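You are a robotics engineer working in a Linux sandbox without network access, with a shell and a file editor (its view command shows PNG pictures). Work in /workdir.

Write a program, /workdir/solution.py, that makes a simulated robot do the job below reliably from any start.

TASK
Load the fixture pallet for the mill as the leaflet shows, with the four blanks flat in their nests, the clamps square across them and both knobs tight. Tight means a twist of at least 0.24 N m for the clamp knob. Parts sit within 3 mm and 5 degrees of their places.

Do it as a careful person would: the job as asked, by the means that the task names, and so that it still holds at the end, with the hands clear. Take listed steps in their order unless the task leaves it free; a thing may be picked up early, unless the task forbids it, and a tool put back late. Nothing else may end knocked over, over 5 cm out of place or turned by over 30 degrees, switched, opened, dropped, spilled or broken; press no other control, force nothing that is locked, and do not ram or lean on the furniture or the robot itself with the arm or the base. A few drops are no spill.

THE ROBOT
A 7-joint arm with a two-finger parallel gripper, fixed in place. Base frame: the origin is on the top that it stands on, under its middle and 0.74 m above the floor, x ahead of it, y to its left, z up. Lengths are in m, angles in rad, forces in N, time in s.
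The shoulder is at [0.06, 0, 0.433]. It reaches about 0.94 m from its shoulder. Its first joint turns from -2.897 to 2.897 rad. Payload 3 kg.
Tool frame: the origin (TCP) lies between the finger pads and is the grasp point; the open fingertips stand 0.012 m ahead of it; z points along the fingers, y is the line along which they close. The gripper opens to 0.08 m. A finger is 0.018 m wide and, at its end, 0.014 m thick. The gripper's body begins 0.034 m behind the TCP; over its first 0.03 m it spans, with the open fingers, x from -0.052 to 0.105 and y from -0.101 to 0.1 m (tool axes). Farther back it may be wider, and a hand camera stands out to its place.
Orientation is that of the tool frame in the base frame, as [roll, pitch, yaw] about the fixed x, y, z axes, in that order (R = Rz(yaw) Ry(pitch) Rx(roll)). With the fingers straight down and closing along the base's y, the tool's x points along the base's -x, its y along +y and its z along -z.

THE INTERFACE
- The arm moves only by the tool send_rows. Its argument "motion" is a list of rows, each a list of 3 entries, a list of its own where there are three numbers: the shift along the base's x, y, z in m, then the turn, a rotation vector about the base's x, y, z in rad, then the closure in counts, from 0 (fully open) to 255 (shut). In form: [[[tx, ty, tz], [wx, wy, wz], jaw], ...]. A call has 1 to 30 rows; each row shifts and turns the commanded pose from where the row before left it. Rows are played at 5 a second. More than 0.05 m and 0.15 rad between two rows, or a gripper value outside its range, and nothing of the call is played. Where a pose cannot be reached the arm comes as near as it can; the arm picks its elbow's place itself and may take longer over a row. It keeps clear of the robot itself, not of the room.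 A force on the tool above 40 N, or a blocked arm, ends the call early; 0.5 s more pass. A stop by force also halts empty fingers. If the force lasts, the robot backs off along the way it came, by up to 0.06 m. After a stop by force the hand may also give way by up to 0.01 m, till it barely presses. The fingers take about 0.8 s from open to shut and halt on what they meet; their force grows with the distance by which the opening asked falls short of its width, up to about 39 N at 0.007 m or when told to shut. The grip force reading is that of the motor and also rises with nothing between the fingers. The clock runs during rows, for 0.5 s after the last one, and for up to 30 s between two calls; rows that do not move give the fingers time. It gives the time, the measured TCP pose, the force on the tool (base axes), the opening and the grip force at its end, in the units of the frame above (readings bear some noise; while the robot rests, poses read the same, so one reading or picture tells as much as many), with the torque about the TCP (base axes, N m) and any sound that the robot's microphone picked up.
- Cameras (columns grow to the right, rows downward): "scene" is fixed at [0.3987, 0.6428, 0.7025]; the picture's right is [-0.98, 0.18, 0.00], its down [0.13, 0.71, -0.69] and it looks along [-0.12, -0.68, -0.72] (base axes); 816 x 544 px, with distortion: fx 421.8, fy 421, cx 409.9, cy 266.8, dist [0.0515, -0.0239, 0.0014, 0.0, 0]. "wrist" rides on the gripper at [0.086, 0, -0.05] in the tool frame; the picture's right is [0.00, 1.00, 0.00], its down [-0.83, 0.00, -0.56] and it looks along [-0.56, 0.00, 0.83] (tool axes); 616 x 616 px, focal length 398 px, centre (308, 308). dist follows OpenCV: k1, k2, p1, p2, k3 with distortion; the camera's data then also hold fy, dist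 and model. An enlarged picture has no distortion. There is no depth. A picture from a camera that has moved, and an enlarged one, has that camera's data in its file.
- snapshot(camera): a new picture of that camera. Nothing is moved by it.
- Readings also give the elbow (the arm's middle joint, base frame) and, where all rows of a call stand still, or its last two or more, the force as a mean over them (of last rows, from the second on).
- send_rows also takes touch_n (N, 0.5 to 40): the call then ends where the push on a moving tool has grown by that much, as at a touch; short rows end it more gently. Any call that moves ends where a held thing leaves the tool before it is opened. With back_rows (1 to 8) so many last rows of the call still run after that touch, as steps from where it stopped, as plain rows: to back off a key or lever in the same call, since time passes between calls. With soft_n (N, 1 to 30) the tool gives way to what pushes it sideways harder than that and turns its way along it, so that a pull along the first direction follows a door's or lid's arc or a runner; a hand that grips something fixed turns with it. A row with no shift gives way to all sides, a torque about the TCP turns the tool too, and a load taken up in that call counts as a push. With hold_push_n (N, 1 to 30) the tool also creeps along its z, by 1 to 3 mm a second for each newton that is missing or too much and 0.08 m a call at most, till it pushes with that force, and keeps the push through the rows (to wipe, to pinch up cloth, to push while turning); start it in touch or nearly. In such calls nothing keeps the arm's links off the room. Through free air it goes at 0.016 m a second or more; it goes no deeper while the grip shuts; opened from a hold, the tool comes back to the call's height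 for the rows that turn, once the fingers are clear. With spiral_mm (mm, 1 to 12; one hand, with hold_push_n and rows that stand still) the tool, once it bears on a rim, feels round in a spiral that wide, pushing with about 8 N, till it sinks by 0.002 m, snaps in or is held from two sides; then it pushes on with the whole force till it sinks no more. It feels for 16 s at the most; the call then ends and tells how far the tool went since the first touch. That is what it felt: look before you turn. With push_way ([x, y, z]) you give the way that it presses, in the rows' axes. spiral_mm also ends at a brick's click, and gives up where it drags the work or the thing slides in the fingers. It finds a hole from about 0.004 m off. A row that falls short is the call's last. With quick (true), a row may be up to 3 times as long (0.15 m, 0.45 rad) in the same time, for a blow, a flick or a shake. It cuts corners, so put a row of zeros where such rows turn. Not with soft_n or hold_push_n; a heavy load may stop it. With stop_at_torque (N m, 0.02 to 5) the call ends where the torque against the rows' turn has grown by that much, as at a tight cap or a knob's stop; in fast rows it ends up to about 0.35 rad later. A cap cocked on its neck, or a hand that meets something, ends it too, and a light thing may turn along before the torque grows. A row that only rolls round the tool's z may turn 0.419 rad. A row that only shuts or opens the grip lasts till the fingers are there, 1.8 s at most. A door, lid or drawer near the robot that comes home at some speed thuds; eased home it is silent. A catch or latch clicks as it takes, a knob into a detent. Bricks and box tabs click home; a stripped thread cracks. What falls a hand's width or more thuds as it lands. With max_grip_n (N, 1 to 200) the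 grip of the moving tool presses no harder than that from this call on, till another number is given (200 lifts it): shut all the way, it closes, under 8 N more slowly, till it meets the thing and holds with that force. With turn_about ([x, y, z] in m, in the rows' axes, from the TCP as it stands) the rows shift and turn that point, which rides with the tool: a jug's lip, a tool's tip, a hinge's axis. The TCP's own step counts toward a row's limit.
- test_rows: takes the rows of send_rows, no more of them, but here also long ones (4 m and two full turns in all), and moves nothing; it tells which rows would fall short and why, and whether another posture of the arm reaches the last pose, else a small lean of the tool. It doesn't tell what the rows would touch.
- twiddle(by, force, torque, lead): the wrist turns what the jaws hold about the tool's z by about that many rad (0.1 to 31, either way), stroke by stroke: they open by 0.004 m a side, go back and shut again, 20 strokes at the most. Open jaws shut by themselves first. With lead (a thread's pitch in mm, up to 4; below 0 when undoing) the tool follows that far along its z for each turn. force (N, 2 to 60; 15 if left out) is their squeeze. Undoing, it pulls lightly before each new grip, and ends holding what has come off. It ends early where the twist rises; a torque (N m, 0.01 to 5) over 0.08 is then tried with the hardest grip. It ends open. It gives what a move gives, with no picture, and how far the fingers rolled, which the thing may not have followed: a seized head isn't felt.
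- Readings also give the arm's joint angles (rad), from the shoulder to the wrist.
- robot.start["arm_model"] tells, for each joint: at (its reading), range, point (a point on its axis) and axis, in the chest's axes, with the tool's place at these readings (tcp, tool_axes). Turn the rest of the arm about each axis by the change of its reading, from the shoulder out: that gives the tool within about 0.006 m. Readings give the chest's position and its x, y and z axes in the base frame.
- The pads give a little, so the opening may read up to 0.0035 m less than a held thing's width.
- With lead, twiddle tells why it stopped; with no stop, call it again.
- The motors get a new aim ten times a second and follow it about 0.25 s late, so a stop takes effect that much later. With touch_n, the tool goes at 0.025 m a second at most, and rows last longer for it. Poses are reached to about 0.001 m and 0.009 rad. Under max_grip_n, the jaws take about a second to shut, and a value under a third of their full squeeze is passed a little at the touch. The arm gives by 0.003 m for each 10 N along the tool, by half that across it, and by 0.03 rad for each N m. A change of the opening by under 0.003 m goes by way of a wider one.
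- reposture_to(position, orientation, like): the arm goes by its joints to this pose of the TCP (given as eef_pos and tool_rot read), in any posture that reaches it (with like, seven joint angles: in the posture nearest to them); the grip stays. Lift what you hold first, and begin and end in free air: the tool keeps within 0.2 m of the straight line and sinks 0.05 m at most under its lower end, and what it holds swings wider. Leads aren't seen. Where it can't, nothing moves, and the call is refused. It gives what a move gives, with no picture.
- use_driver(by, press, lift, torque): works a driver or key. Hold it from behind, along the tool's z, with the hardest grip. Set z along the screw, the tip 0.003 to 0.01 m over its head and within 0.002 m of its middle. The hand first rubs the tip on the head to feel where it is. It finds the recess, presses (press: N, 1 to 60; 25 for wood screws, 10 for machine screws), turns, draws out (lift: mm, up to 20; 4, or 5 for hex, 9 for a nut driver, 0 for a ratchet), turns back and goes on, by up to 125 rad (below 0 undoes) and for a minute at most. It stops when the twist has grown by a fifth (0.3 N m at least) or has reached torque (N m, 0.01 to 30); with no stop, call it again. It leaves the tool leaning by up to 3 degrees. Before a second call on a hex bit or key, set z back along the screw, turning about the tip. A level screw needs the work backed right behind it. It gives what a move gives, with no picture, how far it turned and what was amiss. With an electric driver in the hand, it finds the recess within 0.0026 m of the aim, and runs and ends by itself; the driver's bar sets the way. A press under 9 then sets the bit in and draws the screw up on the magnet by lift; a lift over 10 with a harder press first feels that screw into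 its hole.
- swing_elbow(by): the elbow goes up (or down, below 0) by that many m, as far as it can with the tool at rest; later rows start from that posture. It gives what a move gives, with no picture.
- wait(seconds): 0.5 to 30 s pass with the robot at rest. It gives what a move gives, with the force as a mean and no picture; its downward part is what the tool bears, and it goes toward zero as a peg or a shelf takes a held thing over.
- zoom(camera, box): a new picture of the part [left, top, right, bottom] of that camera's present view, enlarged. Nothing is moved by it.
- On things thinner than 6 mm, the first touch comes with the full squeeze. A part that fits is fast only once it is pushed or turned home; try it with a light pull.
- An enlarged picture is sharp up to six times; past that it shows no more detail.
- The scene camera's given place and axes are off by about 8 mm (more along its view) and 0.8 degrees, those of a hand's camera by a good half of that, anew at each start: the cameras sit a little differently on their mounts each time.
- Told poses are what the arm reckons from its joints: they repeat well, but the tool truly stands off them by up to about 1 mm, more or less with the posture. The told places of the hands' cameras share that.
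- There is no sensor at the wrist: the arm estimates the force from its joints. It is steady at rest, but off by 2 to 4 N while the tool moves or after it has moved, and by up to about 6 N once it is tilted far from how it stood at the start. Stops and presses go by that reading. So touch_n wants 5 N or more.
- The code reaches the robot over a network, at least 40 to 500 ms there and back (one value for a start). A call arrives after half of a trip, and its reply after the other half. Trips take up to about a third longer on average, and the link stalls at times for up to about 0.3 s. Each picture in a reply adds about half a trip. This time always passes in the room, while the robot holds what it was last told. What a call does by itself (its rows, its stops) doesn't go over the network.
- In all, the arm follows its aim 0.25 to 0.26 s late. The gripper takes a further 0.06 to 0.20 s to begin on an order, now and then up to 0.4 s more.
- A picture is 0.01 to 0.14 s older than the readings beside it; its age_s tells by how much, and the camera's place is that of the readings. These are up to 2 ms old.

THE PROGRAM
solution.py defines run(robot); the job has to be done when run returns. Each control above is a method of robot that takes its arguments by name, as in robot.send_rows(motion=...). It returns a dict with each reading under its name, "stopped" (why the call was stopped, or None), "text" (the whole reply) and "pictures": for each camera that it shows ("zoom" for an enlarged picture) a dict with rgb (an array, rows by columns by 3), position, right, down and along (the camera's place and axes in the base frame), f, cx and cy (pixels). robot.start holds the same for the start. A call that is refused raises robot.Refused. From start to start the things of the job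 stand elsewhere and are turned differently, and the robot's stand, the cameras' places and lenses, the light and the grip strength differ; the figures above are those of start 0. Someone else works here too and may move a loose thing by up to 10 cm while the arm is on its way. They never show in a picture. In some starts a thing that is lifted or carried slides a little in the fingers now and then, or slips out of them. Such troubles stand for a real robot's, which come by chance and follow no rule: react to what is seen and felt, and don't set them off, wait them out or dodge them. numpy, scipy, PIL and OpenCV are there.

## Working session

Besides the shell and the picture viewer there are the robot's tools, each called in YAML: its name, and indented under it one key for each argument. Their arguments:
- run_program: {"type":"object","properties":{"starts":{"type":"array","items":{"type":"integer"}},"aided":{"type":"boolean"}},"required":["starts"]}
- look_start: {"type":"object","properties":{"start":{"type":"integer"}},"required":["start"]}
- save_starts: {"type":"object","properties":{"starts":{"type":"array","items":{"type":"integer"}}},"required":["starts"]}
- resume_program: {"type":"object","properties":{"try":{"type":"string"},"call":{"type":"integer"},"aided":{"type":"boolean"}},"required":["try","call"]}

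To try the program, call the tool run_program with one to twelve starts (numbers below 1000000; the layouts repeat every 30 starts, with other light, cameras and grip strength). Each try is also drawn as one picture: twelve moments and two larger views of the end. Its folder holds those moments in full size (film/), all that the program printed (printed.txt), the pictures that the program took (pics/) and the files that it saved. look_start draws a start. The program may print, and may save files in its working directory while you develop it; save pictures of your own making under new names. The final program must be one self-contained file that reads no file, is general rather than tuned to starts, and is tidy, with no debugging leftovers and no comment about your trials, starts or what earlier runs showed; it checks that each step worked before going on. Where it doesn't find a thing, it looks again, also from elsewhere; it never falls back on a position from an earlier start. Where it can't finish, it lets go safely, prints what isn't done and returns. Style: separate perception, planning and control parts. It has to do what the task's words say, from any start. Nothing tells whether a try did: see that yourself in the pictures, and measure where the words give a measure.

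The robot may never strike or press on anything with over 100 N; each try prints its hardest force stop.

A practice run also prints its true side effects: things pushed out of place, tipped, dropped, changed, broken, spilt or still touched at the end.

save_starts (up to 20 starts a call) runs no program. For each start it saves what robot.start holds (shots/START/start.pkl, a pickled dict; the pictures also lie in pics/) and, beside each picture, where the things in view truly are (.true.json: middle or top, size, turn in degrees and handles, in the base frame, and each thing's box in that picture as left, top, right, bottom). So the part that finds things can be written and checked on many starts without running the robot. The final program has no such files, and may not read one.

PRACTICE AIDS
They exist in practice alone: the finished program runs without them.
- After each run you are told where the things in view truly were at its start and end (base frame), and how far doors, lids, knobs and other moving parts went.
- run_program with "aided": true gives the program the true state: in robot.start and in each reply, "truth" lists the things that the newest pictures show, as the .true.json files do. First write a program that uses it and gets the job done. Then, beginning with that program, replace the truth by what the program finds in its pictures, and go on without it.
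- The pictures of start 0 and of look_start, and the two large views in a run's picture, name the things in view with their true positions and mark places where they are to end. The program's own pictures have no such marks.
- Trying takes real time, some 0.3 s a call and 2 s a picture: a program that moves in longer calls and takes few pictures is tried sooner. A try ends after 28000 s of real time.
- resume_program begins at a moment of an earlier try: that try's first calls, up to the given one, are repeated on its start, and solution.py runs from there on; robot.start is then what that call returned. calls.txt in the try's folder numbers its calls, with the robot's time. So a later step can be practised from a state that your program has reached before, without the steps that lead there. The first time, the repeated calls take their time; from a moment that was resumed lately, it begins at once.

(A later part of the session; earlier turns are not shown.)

```bash
cd /workdir/dev; sed -n 15,345p p2_perception.py
```

```text
    def learn_mat(self, views):
        hues = np.vstack([view.hues[::4, ::4].reshape(-1, 3) for view in views])
        green = (hues[:, 0] > 0.07) & (np.abs(hues[:, 1]) < 0.35)
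        self.mat = np.median(hues[green, :2], axis=0) if green.any() else np.array([0.15, 0.0])


class View:
    """One picture of the wrist camera, with the hand's pose at that time."""

    def __init__(self, camera, picture, tool, opening):
        self.camera, self.tool = camera, tool
        self.focal, self.centre = picture['f'], np.array([picture['cx'], picture['cy']]) - 0.5
        self.rgb = picture['rgb']
        self.extent = np.array(self.rgb.shape[1::-1])
        self.fingers = [(centre, half + 0.7 * MM) for centre, half in placed(tool, finger_boxes(opening))]
        self.tones = np.log(self.rgb.astype(np.float32) + 16)
        red, green, blue = cv2.split(cv2.GaussianBlur(self.tones, (0, 0), 0.8))
        self.hues = cv2.merge([green - (red + blue) / 2, red - blue, (red + green + blue) / 3])
        self._slopes, self._colours = {}, None

    @property
    def eye(self):
        return self.tool @ self.camera.mount

    def project(self, points, eye=None):
        local = apply(inverse(self.eye if eye is None else eye), points)
        return self.centre + self.focal * local[:, :2] / np.maximum(local[:, 2:], 1e-3)

    def shows(self, points, hiders=(), border=4):
        pixels = self.project(points)
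        shown = ((pixels > border) & (pixels < self.extent - 1 - border)).all(axis=1)
        for box in [*self.fingers, *hiders]:
            shown[shown] = ~box_hides(box, self.eye[:3, 3], points[shown])
        return shown

    def frames(self, kind, pose):
        """Whether all of a part at that pose is in the picture; of the pallet, most will do."""
        return self.shows(apply(pose @ kind.frame, kind.edges[:, :3])).mean() > (0.7 if kind is PALLET else 0.95)

    def pixel_size(self, point):
        return np.linalg.norm(point - self.eye[:3, 3]) / self.focal

    def slopes(self, blur):
        """The squared gradient at each pixel, as a vector at twice the gradient's angle."""
        if blur not in self._slopes:
            smooth = cv2.GaussianBlur(self.tones, (0, 0), blur)
            dx, dy = (cv2.Sobel(smooth, cv2.CV_32F, *order, scale=blur / 8) for order in ((1, 0), (0, 1)))
            self._slopes[blur] = cv2.merge([(dx * dx - dy * dy).mean(axis=2), (2 * dx * dy).mean(axis=2)])
        return self._slopes[blur]

    @cached_property
    def steepness(self):
        return np.sqrt(np.linalg.norm(self.slopes(1.0), axis=2))

    @cached_property
    def grain(self):
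        """The contrast that noise and texture alone give."""
        return np.median(self.steepness)

    def contrast(self, pixels, normals, blur):
        """How strongly the picture changes across (rather than along) edges through those pixels."""
        slopes = cv2.remap(self.slopes(blur), pixels.astype(np.float32), None, cv2.INTER_LINEAR)
        nx, ny = normals[:, :1], normals[:, 1:]
        return np.sqrt(np.maximum(slopes[..., 0] * (nx * nx - ny * ny) + slopes[..., 1] * 2 * nx * ny, 0))

    def colour_map(self, colour):
        """From 0 to 1 for each pixel: how well it has that colour, judged against the green mat."""
        if self._colours is None:
            green, warm, light = cv2.split(self.hues)
            green, warm = green - self.camera.mat[0], warm - self.camera.mat[1]
            mat = ramp(green, -0.12, -0.07) * ramp(np.abs(warm), 0.3, 0.18)
            light = light - np.median(light[mat > 0.9] if (mat > 0.9).mean() > 0.02 else light)
            grey = ramp(green, -0.07, -0.12) * ramp(np.abs(warm - 0.03), 0.24, 0.14)
            self._colours = {'mat': mat, 'grey': grey, 'steel': 1 - 0.2 * mat,
                             'dark': grey * ramp(light, 0.05, -0.15),
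                             'white': grey * ramp(light, 0.1, 0.25),
                             'blue': ramp(warm, -0.25, -0.45),
                             'red': ramp(warm, 0.35, 0.55) * ramp(green, -0.28, -0.4),
                             'yellow': ramp(warm, 0.1, 0.22) * ramp(green, -0.3, -0.2)}
        return self._colours[colour]


def first_guesses(view, kind, floor, around, radius, most=8):
    """Level poses within the radius where the picture has the kind's colour in the kind's outline."""
    cell = np.clip(kind.width / 12, 1 * MM, 5 * MM)
    rim = np.clip(kind.width / 5, 4 * MM, 12 * MM)
    half = int((radius + kind.length / 2 + 2 * rim) / cell)
    x, y = np.meshgrid(*[np.arange(-half, half + 1) * cell] * 2)
    ground = np.c_[x.ravel() + around[0], y.ravel() + around[1], np.full(x.size, floor + kind.height)]
    pixels = view.project(ground).reshape(*x.shape, 2).astype(np.float32)
    shown = view.shows(ground, border=0).reshape(x.shape).astype(np.float32)
    match = cv2.remap(view.colour_map(kind.colour), pixels, None, cv2.INTER_LINEAR) * shown
    reach = int(np.hypot(kind.length, kind.width) / 2 / cell + rim / cell) + 2
    u, v = np.meshgrid(*[np.arange(-reach, reach + 1) * cell] * 2)
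    step = np.clip(kind.width / kind.length / 4, 1 * DEG, 3 * DEG)
    best, best_yaw = np.zeros(x.shape), np.zeros(x.shape)
    for yaw in np.arange(0, np.pi, step) if kind.period else [0.0]:
        along, across = u * np.cos(yaw) + v * np.sin(yaw), v * np.cos(yaw) - u * np.sin(yaw)
        outside = np.maximum(np.abs(along) - kind.length / 2, np.abs(across) - kind.width / 2)
        if not kind.period:
            outside = np.hypot(u, v) - kind.width / 2
        inner, outer = outside < 0, (outside > 0) & (outside < rim)
        kernel = (inner / inner.sum() - outer / outer.sum()).astype(np.float32)
        score = cv2.filter2D(match, -1, kernel, borderType=cv2.BORDER_CONSTANT)
        best_yaw[score > best] = yaw
        best = np.maximum(best, score)
    best[np.hypot(x, y) > radius] = 0
    guesses = []
    while len(guesses) < most and best.max() > 0.25:
        at = np.unravel_index(best.argmax(), best.shape)
        guess = level_pose(x[at] + around[0], y[at] + around[1], floor, best_yaw[at])
        guesses.append(guess)
        local = apply(inverse(guess), ground).reshape(*x.shape, 3)
        best[(np.abs(local[..., 0]) < 0.7 * kind.length) & (np.abs(local[..., 1]) < 0.8 * kind.width)] = 0
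    return guesses


def visible_edges(view, kind, pose, hiders):
    """The samples of the kind's edges that show: points in its own frame, and normals in the picture."""
    pose = pose @ kind.frame
    eye = apply(inverse(pose), view.eye[:3, 3])
    edges = [kind.edges]
    for x, y, radius, low, high in kind.posts:
        toward = eye[:2] / MM - (x, y)
        spread = np.arccos(min(1.0, radius / np.linalg.norm(toward)))
        for angle in np.arctan2(toward[1], toward[0]) + np.array([-spread, spread]):
            foot = (x + radius * np.cos(angle), y + radius * np.sin(angle))
            edges.append(line((*foot, low), (*foot, high), (*toward, 0), (*toward, 0), step=1.5))
    edges = np.vstack(edges)
    sight = eye - edges[:, :3]
    sight /= np.linalg.norm(sight, axis=1, keepdims=True)
    facing = np.maximum((sight * edges[:, 6:9]).sum(axis=1), (sight * edges[:, 9:]).sum(axis=1)) > 0.1
    edges = edges[facing & (np.abs((sight * edges[:, 3:6]).sum(axis=1)) < 0.97)]
    edges = edges[view.shows(apply(pose, edges[:, :3]), hiders)]
    points = edges[:, :3]
    along = view.project(apply(pose, points + 0.1 * MM * edges[:, 3:6])) - view.project(apply(pose, points))
    along /= np.linalg.norm(along, axis=1, keepdims=True) + 1e-12
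    return apply(kind.frame, points), along[:, ::-1] * (-1, 1)


def pixel_shifts(view, pose, points):
    """How the points move in the picture for each of the six small moves of the part in its own frame."""
    pixels = view.project(apply(pose, points))
    moved = [view.project(apply(pose @ pose_of(move[:3], move[3:]), points)) for move in np.eye(6) * 1e-5]
    return pixels, (np.stack(moved, axis=2) - pixels[..., None]) / 1e-5


def telling(normals, shifts):
    """Each edge sample's share in what fixes the part along its x, and along its y."""
    ways = shifts[:, :, :2] / np.linalg.norm(shifts[:, :, :2], axis=1, keepdims=True).clip(1e-9)
    shares = np.einsum('ij,ijk->ik', normals, ways) ** 2
    return shares / (shares.sum(axis=0) + 1)


SEEN = 0.38             # the least support at which a part counts as seen where it is expected,
FOUND = 0.48            # anywhere else,
SURE = 0.7              # and beyond doubt
CLOSE = 0.015           # the radius of a close search


def edge_weight(contrast):
    """From 0 to 1: how much an edge of that contrast counts."""
    return contrast / (contrast + 0.03)


def search(view, kind, pose, span, hiders, blur):
    """The pose within the span (six half widths) at which the kind's edges lie best on the picture's."""
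    points, normals = visible_edges(view, kind, pose, hiders)
    if len(points) < 12:
        return pose
    pixels, shifts = pixel_shifts(view, pose, points)
    pace = np.sqrt((shifts ** 2).sum(axis=1).mean(axis=0))
    counts = np.where(span > 0, np.ceil(span * pace / blur), 0).astype(int)
    while np.prod(2 * counts + 1) > 8000:
        counts[counts.argmax()] -= 1
    moves = np.array(list(product(*[np.linspace(-s, s, 2 * n + 1) if n else [0] for s, n in zip(span, counts)])))
    tried = pixels[:, None] + np.einsum('ijk,mk->imj', shifts, moves)
    score = edge_weight(view.contrast(tried, normals, blur)).mean(axis=0)
    score -= 0.01 * ((moves / np.maximum(span, 1e-9)) ** 2).sum(axis=1)
    move = moves[score.argmax()]
    return pose @ pose_of(move[:3], move[3:])


def match_edges(view, kind, pose, hiders, window):
    """For each visible edge sample the nearest edge in the picture: points, normals, pixels, weights."""
    points, normals = visible_edges(view, kind, pose, hiders)
    if len(points) == 0:
        return points, normals, normals, np.zeros(0)
    pixels = view.project(apply(pose, points))
    offsets = np.arange(-window - 0.5, window + 0.6, 0.5)
    profile = view.contrast(pixels[:, None] + offsets[:, None] * normals[:, None], normals, 1.0)
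    before, here, after = profile[:, :-2], profile[:, 1:-1], profile[:, 2:]
    ridge = np.where((here >= before) & (here > after), edge_weight(here), 0)
    at = np.arange(len(points)), (ridge * np.exp(-(offsets[1:-1] / window) ** 2)).argmax(axis=1)
    bend = np.minimum(before[at] - 2 * here[at] + after[at], -1e-9)
    offset = offsets[1:-1][at[1]] + 0.25 * np.clip((before[at] - after[at]) / bend, -1, 1)
    weights = np.where(here[at] > min(0.006, 3 * view.grain), ridge[at], 0)
    return points, normals, pixels + offset[:, None] * normals, weights


def pixels_at(view, poses, points):
    """Where each of a part's points is in the picture, for each of its poses."""
    moved = (poses[:, :3, :3] @ points.T).transpose(2, 0, 1) + poses[:, :3, 3]
    return view.project(moved.reshape(-1, 3)).reshape(len(points), -1, 2).astype(np.float32)


def sheen(view, middle, poses, hiders):
    """For poses of a lying pin near the middle one: how well streaks of light run along it and end with it."""
    across = np.cross((1, 0, 0), apply(inverse(middle), view.eye[:3, 3]))
    rows = [np.array([(x, 0, 5) for x in (-20, 20, *range(-11, 12, 2))]) * MM + side * MM * across / np.linalg.norm(across)
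            for side in np.linspace(-4, 4, 7)]
    rows = [row for row in rows if view.shows(apply(middle, row[2:]) + 2 * MM * UP, hiders).mean() > 0.7]
    if len(rows) < 3:
        return np.full(len(poses), 0.5)
    light = cv2.remap(view.hues, pixels_at(view, poses, np.vstack(rows)), None, cv2.INTER_LINEAR)[..., 2]
    beyond, along = np.split(light.reshape(len(rows), -1, len(poses)), [2], axis=1)
    streaks = along.mean(axis=1, keepdims=True)
    contrast, change = streaks[:, 0].var(axis=0), ((beyond - streaks) ** 2).mean(axis=0).min(axis=0)
    return contrast / (along.var(axis=(0, 1)) + 0.1 ** 2) * ramp(change / (contrast + 1e-6), 0.05, 0.5)


@dataclass
class Fit:
    pose: np.ndarray
    support: float      # from 0 to 1: how well the picture bears out the edges, lengthwise and across
    samples: int


def fit_pose(view, kind, guess, span, slack=None, hiders=()):
    """Fits a kind's pose to a picture.

    `span` is searched by steps; `slack` is how far the polishing may then stray from the guess.
    Both give six figures for the part's own x, y, z (mm) and the turns about them (degrees).
    """
    units = np.array([MM] * 3 + [DEG] * 3)
    slack = np.array(span if slack is None else slack) * units
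    span = np.array(span) * units
    pixel = view.pixel_size(guess[:3, 3])
    pose = guess
    if span[:3].max() > 8 * pixel:
        pose = search(view, kind, pose, span, hiders, 2.0)
        span = np.minimum(span, np.r_[[4 * pixel] * 3, [8 * pixel / kind.length] * 3])
    pose = search(view, kind, pose, span, hiders, 1.0)
    stiffness = np.diag(1 / np.maximum(slack, 1e-7) ** 2)
    for window in (2.5, 2.0, 1.5, 1.5):
        points, normals, found, weights = match_edges(view, kind, pose, hiders, window)
        if len(points) < 12:
            return Fit(guess, 0.0, len(points))
        pixels, shifts = pixel_shifts(view, pose, points)
        rows, misses = np.einsum('ij,ijk->ik', normals, shifts), ((found - pixels) * normals).sum(axis=1)
        strayed = inverse(guess) @ pose
        strayed = np.r_[strayed[:3, 3], turn_between(np.eye(4), strayed)]
        move = np.zeros(6)
        for _ in range(4):
            trust = weights / (1 + ((misses - rows @ move) / 0.6) ** 2)
            move = np.linalg.solve(rows.T @ (rows * trust[:, None]) + stiffness,
                                   rows.T @ (trust * misses) - stiffness @ strayed)
        pose = pose @ pose_of(move[:3], move[3:])
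    agree = (weights > edge_weight(3 * view.grain)) & (np.abs(misses - rows @ move) < 1.4)
    support = (agree @ telling(normals, shifts)).min()
    if kind is LYING_PIN:       # its flanks mirror the ground, so that its outline is faint
        support = support ** 0.4 * sheen(view, pose, pose[None], hiders)[0]
    return Fit(pose, support, len(points))


def share_at(view, colour, points, hiders=()):
    """How well the points that show have the colour, on average."""
    points = points[view.shows(points, hiders)]
    if len(points) < 10:
        return 0.0
    columns, rows = np.rint(view.project(points)).astype(int).T
    return view.colour_map(colour)[rows, columns].mean()


def top_share(view, kind, pose, hiders=()):
    """How much of the top of a part at that pose has the part's colour."""
    grid = np.array(list(product(np.linspace(-0.42, 0.42, 15), np.linspace(-0.42, 0.42, 9))))
    if not kind.period:
        grid = grid[(np.hypot(*grid.T) < 0.4) & (np.hypot(*grid.T) > 0.2)]
    return share_at(view, kind.colour, apply(pose, np.c_[grid * (kind.length, kind.width),
                                                         np.full(len(grid), kind.waist)]), hiders)


def ground_share(view, kind, pose, colour):
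    """How much of the ground just round a part at that pose has the colour."""
    length, width = kind.size[0] + 14, kind.size[1] + 14
    ring = np.vstack(outline(length, width, 0)) if kind.period else circle(width / 2, 0)
    return share_at(view, colour, apply(pose, ring[:, :3]), placed(pose, kind.boxes))


def fit_level(view, kind, guess, reach, hiders=()):
    """Fits a part that stands level at a known height, up to `reach` mm from the guess."""
    turn = min(8.0, 2 * reach * MM / kind.length / DEG) if kind.period else 0
    flips = (0, np.pi) if kind.period > np.pi else (0,)
    fits = [fit_pose(view, kind, guess @ level_pose(0, 0, 0, flip), (reach, reach, 0, 0, 0, turn), hiders=hiders)
            for flip in flips]
    return max(fits, key=lambda fit: fit.support)


def find_parts(view, kind, floor, around, radius, ground='mat'):
    """The fits of all parts of a kind that stand on that ground within the radius, judged by colour too."""
    fits = [fit_level(view, kind, guess, 10) for guess in first_guesses(view, kind, floor, around, radius)]
    fits = [replace(fit, support=fit.support * top_share(view, kind, fit.pose) * ground_share(view, kind, fit.pose, ground))
            for fit in fits if view.frames(kind, fit.pose)]
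    return [fit for fit in fits if fit.support > FOUND]


def outline_guesses(view, kind, around, radius, most=8):
    """Level poses near that point's height at which all four sides of the kind's outline show, on any ground."""
    cell = np.clip(kind.width / 14, 0.8 * MM, 2 * MM)
    half = int((radius + kind.length / 2) / cell)
    u, v = np.meshgrid(*[np.arange(-half, half + 1) * cell] * 2)
    grid = np.stack([u, v, np.full(u.shape, kind.waist)], axis=2).reshape(-1, 3)
    sides = np.array([kind.length, kind.width]) / cell
    straight = np.maximum(sides * (0.8 if kind.period else 0.5), 3).astype(int)
    step = np.clip(kind.width / kind.length / 5, 1 * DEG, 12 * DEG)
    peaks = []
    for yaw in np.arange(0, np.pi, step) if kind.period else (0, np.pi / 6, np.pi / 3):
        frame = level_pose(*around, yaw)
        pixels = view.project(apply(frame, grid)).reshape(*u.shape, 2).astype(np.float32)
        score = (0.3 + cv2.blur(cv2.remap(view.colour_map(kind.colour), pixels, None, cv2.INTER_LINEAR), straight)) ** 2
        for axis, along in enumerate((pixels[half + 1, half] - pixels[half, half], pixels[half, half + 1] - pixels[half, half])):
            normal = along[None, ::-1] * (-1, 1) / np.linalg.norm(along)
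            edges = edge_weight(view.contrast(pixels, normal.astype(np.float32), 1.0))
            edges = cv2.blur(edges, (1, straight[1]) if axis == 0 else (straight[0], 1))
            score = score * np.max([np.roll(edges, -gap, 1 - axis) * np.roll(edges, gap + odd, 1 - axis) for odd in (0, 1)
                                    for gap in range(int(0.42 * sides[axis]), int(0.57 * sides[axis]) + 1)], axis=0)
        score[np.hypot(u, v) > radius] = 0
        rows, columns = np.nonzero((score == cv2.dilate(score, np.ones((9, 9)))) & (score > 0))
        best = np.argsort(-score[rows, columns])[:3 * most]
```

```bash
cd /workdir/dev; cat p3_planning.py
```

```text
# ======================================================================================
# Planning: what stands where, how to grip a part, and how to get there
# ======================================================================================

@dataclass(eq=False)
class Thing:
    kind: Kind
    pose: np.ndarray
    fitted: bool = False


@dataclass(eq=False)
class Seat:
    """A part's place in the pallet's frame (mm), and how far above it the part first meets its guide."""
    kind: Kind
    x: float
    y: float
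    z: float
    lead_in: float
    yaw: float = 0.0
    thing: Thing = None

    def pose(self, pallet):
        return pallet @ level_pose(self.x * MM, self.y * MM, self.z * MM, self.yaw)

    def goal_near(self, pallet, pose):
        """Of the poses in which the part is home, the one that is most like the given one."""
        return min(alike(self.pose(pallet), self.kind.period), key=lambda goal: np.abs(goal - pose).sum())

    def holds(self, pallet, kind, pose):
        """Whether a part at that pose is home."""
        off = inverse(self.goal_near(pallet, pose)) @ pose
        rise = apply(off, filling(kind.boxes))[:, 2] - filling(kind.boxes)[:, 2]
        return (kind is self.kind and np.linalg.norm(off[:2, 3]) < 2.5 * MM and np.abs(rise).max() < 2.2 * MM
                and (not kind.period or abs(yaw_of(off)) < 3.5 * DEG))


STOCK = {RACK: 1, NEST_BAR: 2, CLAMP: 2, POST: 1, BLANK: 4, KNOB: 2, COLLAR: 2, PIN: 4}


def leaflet_steps():
    """The seats of the leaflet's steps, in its order."""
    studs = (STUD_X, -STUD_X)
    return ([Seat(PIN, x, y, 6, 14) for x, y in CORNERS]
            + [Seat(NEST_BAR, 0, HOLE_Y, 20, 14), Seat(NEST_BAR, 0, -HOLE_Y, 20, 14, np.pi)]
            + [Seat(POST, 0, 0, 12, 8)]
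            + [Seat(BLANK, x, 0, 32, 6, np.pi / 2) for x in NEST_X]
            + [Seat(CLAMP, x, 0, 44, STUD_TOP - 44) for x in studs]
            + [Seat(COLLAR, x, 0, 58, STUD_TOP - 58) for x in studs]
            + [Seat(KNOB, x, 0, 68, STUD_TOP - 68) for x in studs])


class Bench:
    """What is known of the work place."""

    def __init__(self):
        self.pallet = None
        self.things = []
        self.leaflet = []       # as boxes, with the wall behind it

    @property
    def level(self):
        return self.pallet[2, 3] if self.pallet is not None else 0.0

    def loose(self, kind):
        return [thing for thing in self.things if thing.kind.upright is kind and not thing.fitted]

    def lacks(self, kind):
        return sum(thing.kind.upright is kind for thing in self.things) < STOCK[kind]

    def is_on_mat(self, thing):
        return lean_of(thing.pose) < 5 * DEG and thing.pose[2, 3] < self.level + 4 * MM

    def boxes(self, but=None):
        boxes = placed(self.pallet, PALLET.boxes) if self.pallet is not None else []
        for thing in self.things:
            if thing is not but:
                boxes += placed(thing.pose, thing.kind.boxes)
        return boxes + self.leaflet

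    def taken(self, kind, pose):
        """Whether a part at that pose would be inside something known, other than a pin in its rack."""
        rack = next(iter(self.loose(RACK)), None) if kind is PIN else None
        point = apply(pose, [(0, 0, 3 * MM)])
        return any(box_distance(box, point)[0] < 2 * MM for box in self.boxes(but=rack))

    def holders(self, seat):
        """The poses at which a hole or a stud may have caught a part that fell."""
        if seat.kind is PIN:
            holes = [rack.pose @ pose_of((x * MM, 0, RACK_FLOOR)) for rack in self.loose(RACK) for x in RACK_X]
            return [seat.pose(self.pallet)] + [hole for hole in holes if not self.taken(PIN, hole)]
        heights = np.arange(0, seat.lead_in + 1, 1.5) if seat.kind in (COLLAR, KNOB) else [0]
        return [shifted(seat.pose(self.pallet), height * MM * UP) for height in heights]

    def move_pallet(self, pose):
        for thing in self.things:
            if thing.fitted:
                thing.pose = pose @ inverse(self.pallet) @ thing.pose
        self.pallet = pose


def stance(position, heading, tilt=0.0):
    """The tool with its fingers down, its camera looking toward the heading, the fingers tilted that way."""
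    return level_pose(*position, heading) @ pose_of(turn=(0, np.pi - tilt, 0))


def bearing_of(point):
    return np.arctan2(point[1] - SHOULDER[1], point[0] - SHOULDER[0])


def bench_point(bearing, reach):
    return np.array([SHOULDER[0] + reach * np.cos(bearing), SHOULDER[1] + reach * np.sin(bearing), 0])


def standoff(tool, distance=0.06):
    """The tool drawn back along its fingers."""
    return shifted(tool, -distance * tool[:3, 2])


def heading_of(tool):
    return np.arctan2(-tool[0, 1], tool[1, 1])


def wrist_turn(tool):
    """The heading as the last joint has to give it, counted from straight away from the shoulder."""
    return wrap(heading_of(tool) - bearing_of(tool[:3, 3]) - 45 * DEG) + 45 * DEG


def viewpoint(point, distance, heading, tilt):
    """The tool's pose that has the point in the middle of the picture."""
    tool = stance((0, 0, 0), heading, tilt)
    return shifted(tool, point - apply(tool @ NOMINAL_MOUNT, (0, 0, distance)))


def wrist_of(tool):
    """Roughly where the middle of the wrist is, from the shoulder."""
    flange = tool[:3, 3] - 0.207 * tool[:3, 2] - SHOULDER
    outward = flange - (flange @ tool[:3, 2]) * tool[:3, 2]
    return flange - 0.088 * outward / np.linalg.norm(outward)


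def reach_margin(tool):
    """Roughly how far the pose is inside the arm's reach, in m."""
    wrist, turn = wrist_of(tool), wrist_turn(tool)
    return min(0.719 - np.linalg.norm(wrist), np.linalg.norm(wrist[:2]) - 0.11,
               0.1 * (turn + 112 * DEG), 0.1 * (202 * DEG - turn))


def back_bend(tool):
    """Roughly how far the wrist is bent back with the elbow up; its joint ends at 33 degrees."""
    wrist, upper_arm, forearm = wrist_of(tool), 0.3266, 0.3928
    span, level = np.linalg.norm(wrist), np.linalg.norm(wrist[:2])
    slope = np.arctan2(level, wrist[2]) + 12.1 * DEG + np.arccos(
        np.clip((span ** 2 + forearm ** 2 - upper_arm ** 2) / (2 * span * forearm), -1, 1))
    return wrap(slope - np.arctan2(tool[:2, 2] @ wrist[:2] / level, tool[2, 2]))


@cache
def finger_skin(opening):
    return skin(finger_boxes(opening), 5 * MM)


BODY_SKIN = skin(HAND_BODY, 9 * MM)
OPEN_HAND_SKIN = np.vstack([BODY_SKIN, skin(finger_boxes(0.08), 12 * MM)])


def clearance(points, boxes, level=-np.inf):
    """The least distance from the points to the boxes and to the bench top at that level (0.05 m at most)."""
    middle = points.mean(axis=0, keepdims=True)
    spread = np.linalg.norm(points - middle, axis=1).max()
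    near = [box for box in boxes if box_distance(box, middle)[0] < spread + 0.05]
    return min([0.05, points[:, 2].min() - level] + [box_distance(box, points).min() for box in near])


@dataclass
class Handling:
    """How a kind is held: the fingertips' height over its underside, and where along it they may be (mm)."""
    tips: float
    play: float                 # the open fingers' gap on each side
    offsets: tuple = (0,)
    tilts: tuple = (0,)
    pace: float = 0.7           # of the arm's usual speed, as it is carried


HANDLING = {PIN: Handling(16.5, 5, pace=0.35), NEST_BAR: Handling(3, 3, (0, 8, -8, 20, -20, 35, -35)),
            POST: Handling(18, 5, pace=0.5), BLANK: Handling(2, 3, (28, -28, 36, -36, 44, -44), (0, 6, 11, 16)),
            CLAMP: Handling(2, 5), COLLAR: Handling(2, 5), KNOB: Handling(7, 5)}
HANDLING.update({lie: Handling(max(1.3, lie.size[2] / 2 - 9), 5, pace=0.4) for kind in HANDLING for lie in kind.toppled})

# A fallen part is stood up by taking it with the hand laid far back, and putting it down with the hand laid forward.
TURNING_TILT = -52 * DEG
TURNING_HOLDS = {LYING_PIN: (11, 0, 15.8), LYING_POST: (8, 0, 17), KNOB_ON_EDGE: (14, 0, 19), KNOB_ON_HEAD: (6, 0, 16)}


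@dataclass
class Grip:
    hold: np.ndarray            # the tool in the part's frame
    width: float                # of the part between the pads
    opening: float              # of the fingers as they come and go
    cost: float

    def for_part(self, figures):
        """Six figures meant for fingers that close along the part's y, as they hold for this grip."""
        return np.array(figures)[[1, 0, 2, 4, 3, 5]] if abs(self.hold[0, 1]) > 0.9 else figures


def grips(kind, offsets, tilts, rises=(0,), lengthwise=False):
    """Ways to grip a part from above, the fingers closing along its y, or lengthwise along its x."""
    handling = HANDLING[kind]
    width = kind.length if lengthwise else kind.width
    headings = (0, np.pi) if kind.period > np.pi else (0,)
    plays = (handling.play, 1.7 if kind.period else 2.5)
    for heading, offset, tilt, rise, play in product(headings, offsets, tilts, rises, plays):
        lean = abs(tilt) * DEG
        height = (handling.tips + rise) * MM + FINGERTIP * np.cos(lean) + 9 * MM * np.sin(lean)
        hold = level_pose(0, 0, 0, heading + lengthwise * np.pi / 2) @ stance((offset * MM, 0, height), 0, tilt * DEG)
        yield Grip(hold, width, width + 2 * play * MM,
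                   abs(offset) / 20 + abs(tilt) / 10 + rise / 2 + lengthwise + (play < handling.play))


def usual_grips(kind):
    return list(grips(kind, HANDLING[kind].offsets, HANDLING[kind].tilts))


def rib_grips():
    """Grips on a nest bar's middle rib. They are shallow, but the hand takes no room beside the bar."""
    return [Grip(stance((0, -7 * MM, 12.8 * MM + FINGERTIP), heading), RIB_WIDTH, RIB_WIDTH + 7 * MM, 6.0)
            for heading in (-np.pi / 2, np.pi / 2)]


def turning_grips(kind):
    return [Grip(stance(np.array(TURNING_HOLDS[kind]) * MM, 0, TURNING_TILT), kind.width, kind.width + 10 * MM, 0.0)
            for _ in range(kind in TURNING_HOLDS)]


def all_grips(kind):
    """Grips that will do to bring a part to a free spot."""
    far = np.clip(kind.size[0] / 2 - 9, 5, 69) if kind.period else 0
    tilts, rises = (0, -15, -28, -40, 15, 28), np.array([0, 0.3, 0.6, 0.95][:4 if kind.rolls else 3])
    rises *= kind.waist / MM - HANDLING[kind].tips
    choices = list(grips(kind, sorted({0, far / 2, -far / 2, far, -far}), tilts, rises))
    if kind.period and kind.length < 0.06:
        choices += [grip for grip in grips(kind, (0, 3.5, -3.5, 6.5, -6.5), tilts, rises, lengthwise=True)
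                    if abs(apply(inverse(grip.hold), kind.height / 2 * UP)[0]) < 7 * MM]
    return choices + (rib_grips() if kind is NEST_BAR else [])


def strain(bench, thing, tool, opening):
    """What it costs to have the open hand at that pose: near nothing with room all round, inf if it can't be."""
    margin = reach_margin(tool)
    if margin < 0.004:
        return np.inf
    boxes, body, fingers = bench.boxes(but=thing), apply(tool, BODY_SKIN), apply(tool, finger_skin(opening))
    if clearance(body, [PLATFORM]) < 10 * MM or clearance(fingers, boxes, bench.level) < -0.5 * MM:
        return np.inf
    body_room = clearance(body, boxes, bench.level)
    if body_room < -1 * MM:
        return np.inf
    finger_room = clearance(fingers + 4 * MM * UP, boxes)
    return (4 * np.exp(-finger_room / (2 * MM)) + 4 * np.exp(-body_room / (4 * MM)) + 4 * np.exp(-margin / 0.02)
            + abs(wrist_turn(tool)) / np.pi + 8 * ramp(back_bend(tool), 24 * DEG, 34 * DEG))


@dataclass
class Move:
    """A part taken with a grip and put down at a goal."""
    thing: Thing
    start: np.ndarray           # the part's pose, turned as the grip takes it
    grip: Grip
    cost: float
    goal: np.ndarray = None

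    @property
    def pick(self):
        return self.start @ self.grip.hold

    @property
    def path(self):
        return [standoff(self.pick), self.pick, *retreat(self.pick)]


@dataclass
class Stroke:
    """The shut fingertips brought down on a part, or beside it, and moved by a level shift."""
    thing: Thing
    tool: np.ndarray
    shift: np.ndarray
    press: float                # how much farther down they may feel for the part's top
    cost: float

    @property
    def path(self):
        end = shifted(self.tool, self.shift)
        return [standoff(self.tool), self.tool, end, *retreat(end)]


@dataclass
class Place:
    """A pose at which to put a part down, and the hand's path in doing so and in taking it again."""
    pose: np.ndarray
    path: list
    cost: float


def ranked(choices):
    return sorted((choice for choice in choices if np.isfinite(choice.cost)), key=lambda choice: choice.cost)


def picks(bench, thing, choices):
    """The ways to take a part with one of the grips, the best first."""
    return ranked(Move(thing, start, grip, grip.cost + strain(bench, thing, start @ grip.hold, grip.opening))
                  for grip in choices for start in alike(thing.pose, thing.kind.period))


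def moves_to_seat(bench, thing, seat):
    """Ways to take an upright part straight to its seat, the best first."""
    kind = seat.kind
    beside = kind is NEST_BAR and apart(thing.pose, seat.pose(bench.pallet)) < 0.06
    moves = []
    for grip in usual_grips(kind) + (rib_grips() if beside else []) if thing.kind is kind else ():
        takes = picks(bench, thing, [grip])
        for goal in alike(seat.pose(bench.pallet), kind.period) if takes else ():
            put = goal @ grip.hold
            cost = strain(bench, thing, put, grip.opening)
            moves += [replace(take, goal=goal, cost=take.cost + cost + abs(wrist_turn(put) - wrist_turn(take.pick)) / 6)
                      for take in takes]
    return ranked(moves)


def is_cramped(bench, thing, seat):
    """Whether the hand has no room at the seat with any of the usual grips."""
    return all(np.isinf(strain(bench, thing, goal @ grip.hold, grip.opening))
               for grip in usual_grips(seat.kind) for goal in alike(seat.pose(bench.pallet), seat.kind.period))


def strokes(bench, thing, point, shift, press, cost):
    """Ways to have the lowest of the shut fingertips at the point, and to move them by the shift."""
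    for turn, tilt in product((0, 45, -45, 90, 180), (0, -25, -43, 25, 40)):
        tool = stance((0, 0, 0), bearing_of(point) + turn * DEG, tilt * DEG)
        tips = apply(tool, finger_skin(0.0))
        tool = shifted(tool, point - tips[tips[:, 2] < tips[:, 2].min() + 0.1 * MM].mean(axis=0))
        hardest = max(strain(bench, thing, shifted(tool, shift * fraction), 0.0) for fraction in (0, 0.5, 1))
        yield Stroke(thing, tool, shift, press, cost + abs(tilt) / 25 + hardest)


def drags(bench, thing):
    """Ways to draw a part to where it has more room, by pressing lightly on its top. The best come first."""
    kind, boxes = thing.kind, bench.boxes(but=thing)
    body = apply(thing.pose, skin(kind.boxes, 8 * MM)) + 4 * MM * UP
    ways = []
    for length, angle in product((0.06, 0.025), np.arange(0, 360, 30) * DEG):
        shift = length * np.array([np.cos(angle), np.sin(angle), 0])
        rooms = [clearance(body + shift * fraction, boxes) for fraction in (0, 0.15, 0.4, 0.7, 1)]
        reach = np.linalg.norm((thing.pose[:3, 3] + shift - SHOULDER)[:2])
        if min(rooms) > min(rooms[0], 2 * MM) - 1 * MM:
            tipping = (np.abs(shift @ thing.pose[:3, :2]) / length * 2 * kind.height / (kind.length, kind.width)).max()
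            ways.append((60 * max(abs(reach - 0.45) - 0.15, 0) + 20 * max(tipping - 0.9, 0)
                         - 100 * min(rooms[-1], 0.03) - 10 * length, shift))
    far = max(0.0, min(kind.length / 2 - 0.012, 0.069))
    return ranked(stroke for cost, shift in sorted(ways, key=lambda way: way[0])[:3] for offset in {0.0, far, -far}
                  for stroke in strokes(bench, thing, apply(thing.pose, (offset, 0, kind.height)), shift,
                                        3 * MM, cost + 30 * abs(offset)))


def tip_overs(bench, thing):
    """Ways to push a part that stands on its edge back onto its underside, the best first."""
    kind, choices = thing.kind, []
    depth = abs(kind.way_back @ (kind.length, kind.width, 0))
    for pose in alike(thing.pose, kind.period):
        way = pose[:3, :3] @ kind.way_back * (1, 1, 0)
        body = apply(pose, skin(kind.boxes, 8 * MM)) + 4 * MM * UP
        if min(clearance(body + way * kind.height * fraction, bench.boxes(but=thing)) for fraction in (0.5, 1, 1.3)) > 0:
            point = apply(pose, (kind.height - 4 * MM) * UP) - way * (depth / 2 + 0.021)
            choices += strokes(bench, thing, point, way * (0.012 + kind.height), 0.0, 0.0)
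    return ranked(choices)


def resting_places(bench, thing, hold, opening, points, room):
    """Places on the bare mat at which a part is easy to take again, the best first."""
    kind = thing.kind
    reach = np.linalg.norm(points[:, :2] - SHOULDER[:2], axis=1)
    merit = np.minimum(room, kind.length / 2 + 0.05) - np.maximum(np.abs(reach - 0.46) - 0.06, 0)
    merit -= 0.03 * np.linalg.norm(points - thing.pose[:3, 3], axis=1)
    merit[room < max(kind.width, kind.height) / 2 + 0.02] = -np.inf
    places, outside = [], skin(kind.boxes, 12 * MM)
    while len(places) < 100 and np.isfinite(merit.max()):
        spot = points[merit.argmax()]
        for pose in alike(level_pose(*spot), 0):
            put = pose @ hold
            body = clearance(apply(pose, outside), bench.boxes(but=thing))
            cost = strain(bench, thing, put, opening) - 100 * merit.max() - 30 * body if body > 10 * MM else np.inf
            path = [shifted(put, 0.015 * UP), put, standoff(put)]
            if np.isfinite(cost) and kind in TURNING_HOLDS:
                cost, path = min(((cost + strain(bench, thing, start @ grip.hold, grip.opening),
                                   path + Move(thing, start, grip, 0.0).path)
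                                  for grip in turning_grips(kind) for start in alike(pose, kind.period or np.pi / 2)),
                                 key=lambda choice: choice[0])
            places += ranked([Place(pose, path, cost)])
        merit[np.linalg.norm(points - spot, axis=1) < 0.05] = -np.inf
    return ranked(places)


def overview(bench, point, distance):
    """The tool's pose for a picture from above, as near to straight over the point as there is room for."""
    reach = np.linalg.norm(point[:2] - SHOULDER[:2])
    tilt = np.interp(reach, (0.15, 0.35, 0.55, 0.85), (-50, -34, -28, 0)) * DEG
    for slant, extra in product((0, 22 * DEG), np.arange(0, 0.25, 0.04)):
        tool = viewpoint(point, distance + extra, bearing_of(point), tilt + slant)
        if clearance(apply(tool, OPEN_HAND_SKIN), bench.boxes() + [PLATFORM]) > 25 * MM:
            break
    return tool


def search_spots(bench, centre):
    """The point, and rings of points round it that are on the bench and within sight of the hand."""
    rings = [centre + radius * np.array([np.cos(angle), np.sin(angle), 0]) for radius, count in ((0.23, 6), (0.44, 12))
             for angle in bearing_of(centre) + np.pi + np.arange(count) * 2 * np.pi / count]
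    return [centre] + [spot for spot in rings if 0.15 < spot[0] and np.linalg.norm((spot - SHOULDER)[:2]) < 0.88
                       and clearance(spot[None] + 0.1 * UP, bench.leaflet) > 0.01]


def side_views(bench, point, distance, side):
    """The tool's poses for a picture of the point aslant from the left (1) or the right (-1), the best first."""
    for extra, turn, tilt in product((0, 0.06, 0.14), (65, 90, 45, 25, 140), (-6, -18, 8, -45)):
        tool = viewpoint(point, distance + extra, bearing_of(point) + side * turn * DEG, tilt * DEG)
        if reach_margin(tool) > 0.015 and clearance(apply(tool, OPEN_HAND_SKIN),
                                                    bench.boxes() + [PLATFORM, COLUMN]) > 25 * MM:
            yield tool


def between(start, end, fractions):
    """Poses on the way between two, turning the way that the last joint allows."""
    swing = wrist_turn(end) - wrist_turn(start)
    swing = (wrap(swing) if abs(swing) > 330 * DEG else swing) + bearing_of(end[:3, 3]) - bearing_of(start[:3, 3])
    rest = turn_between(start, level_pose(0, 0, 0, -swing) @ end)
    poses = []
    for fraction in fractions:
        pose = level_pose(0, 0, 0, swing * fraction) @ pose_of(turn=rest * fraction) @ start
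        pose[:3, 3] = start[:3, 3] + fraction * (end[:3, 3] - start[:3, 3])
        poses.append(pose)
    return poses


def extent_of(start, end):
    """How far it is from one pose to the other, in m and rad."""
    tenth = between(start, end, [0.1])[0]
    return np.linalg.norm(end[:3, 3] - start[:3, 3]), 10 * np.linalg.norm(turn_between(start, tenth))


def at_height(tool, height):
    return shifted(tool, UP * max(0.0, height - tool[2, 3]))


def room_along(start, end, shape, boxes):
    """The least clearance of points that ride with the tool, on the way from one pose to the other."""
    shift, turn = extent_of(start, end)
    sweep = shift + turn * np.linalg.norm(shape[:, :2], axis=1).max() + 1e-6
    least, fraction = np.inf, 0.0
    while fraction < 1:
        room = clearance(apply(between(start, end, [fraction])[0], shape), boxes)
        least, fraction = min(least, room), fraction + max(room - 5 * MM, 10 * MM) / sweep
    return least


def routes(bench, start, end, held=None, load=None):
    """Lists of waypoints from one pose to another, the lowest first: up, across where there is room, and down.

    `load` is the pose of the held thing in the tool's frame.
    """
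    boxes = bench.boxes(but=held) + [PLATFORM]
    shape = np.vstack([BODY_SKIN, skin(finger_boxes(0.04), 12 * MM)]
                      + ([apply(load, skin(held.kind.boxes, 12 * MM))] if held else []))
    tight = []
    for lift, inward in product((0.04, 0.06, 0.1, 0.16, 0.24, 0.34)[0 if held else 2:], (0, 0.08)):
        across = [shifted(pose, UP * max(0.0, lift - apply(pose, shape)[:, 2].min())) for pose in (start, end)]
        if inward:
            middle = between(*across, [0.5])[0]
            bearing = bearing_of(middle[:3, 3])
            away = np.sign(np.linalg.norm(middle[:2, 3] - SHOULDER[:2]) - 0.42)
            across.insert(1, shifted(middle, -away * inward * np.array([np.cos(bearing), np.sin(bearing), 0])))
        room = min(room_along(first, second, shape, boxes) for first, second in zip(across, across[1:]))
        if room > 14 * MM:
            yield across + [end]
        elif room > 2 * MM:
            tight.append((room, across + [end]))
    yield from (waypoints for _, waypoints in sorted(tight, key=lambda route: -route[0]))


def retreat(tool):
    """Waypoints that lift a gripped part clear: straight up at first, then the way that the hand came."""
    raised = shifted(tool, 12 * MM * UP)
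    return [raised, standoff(raised, 12 * MM + 0.07 * np.linalg.norm(tool[:2, 2]))]
```

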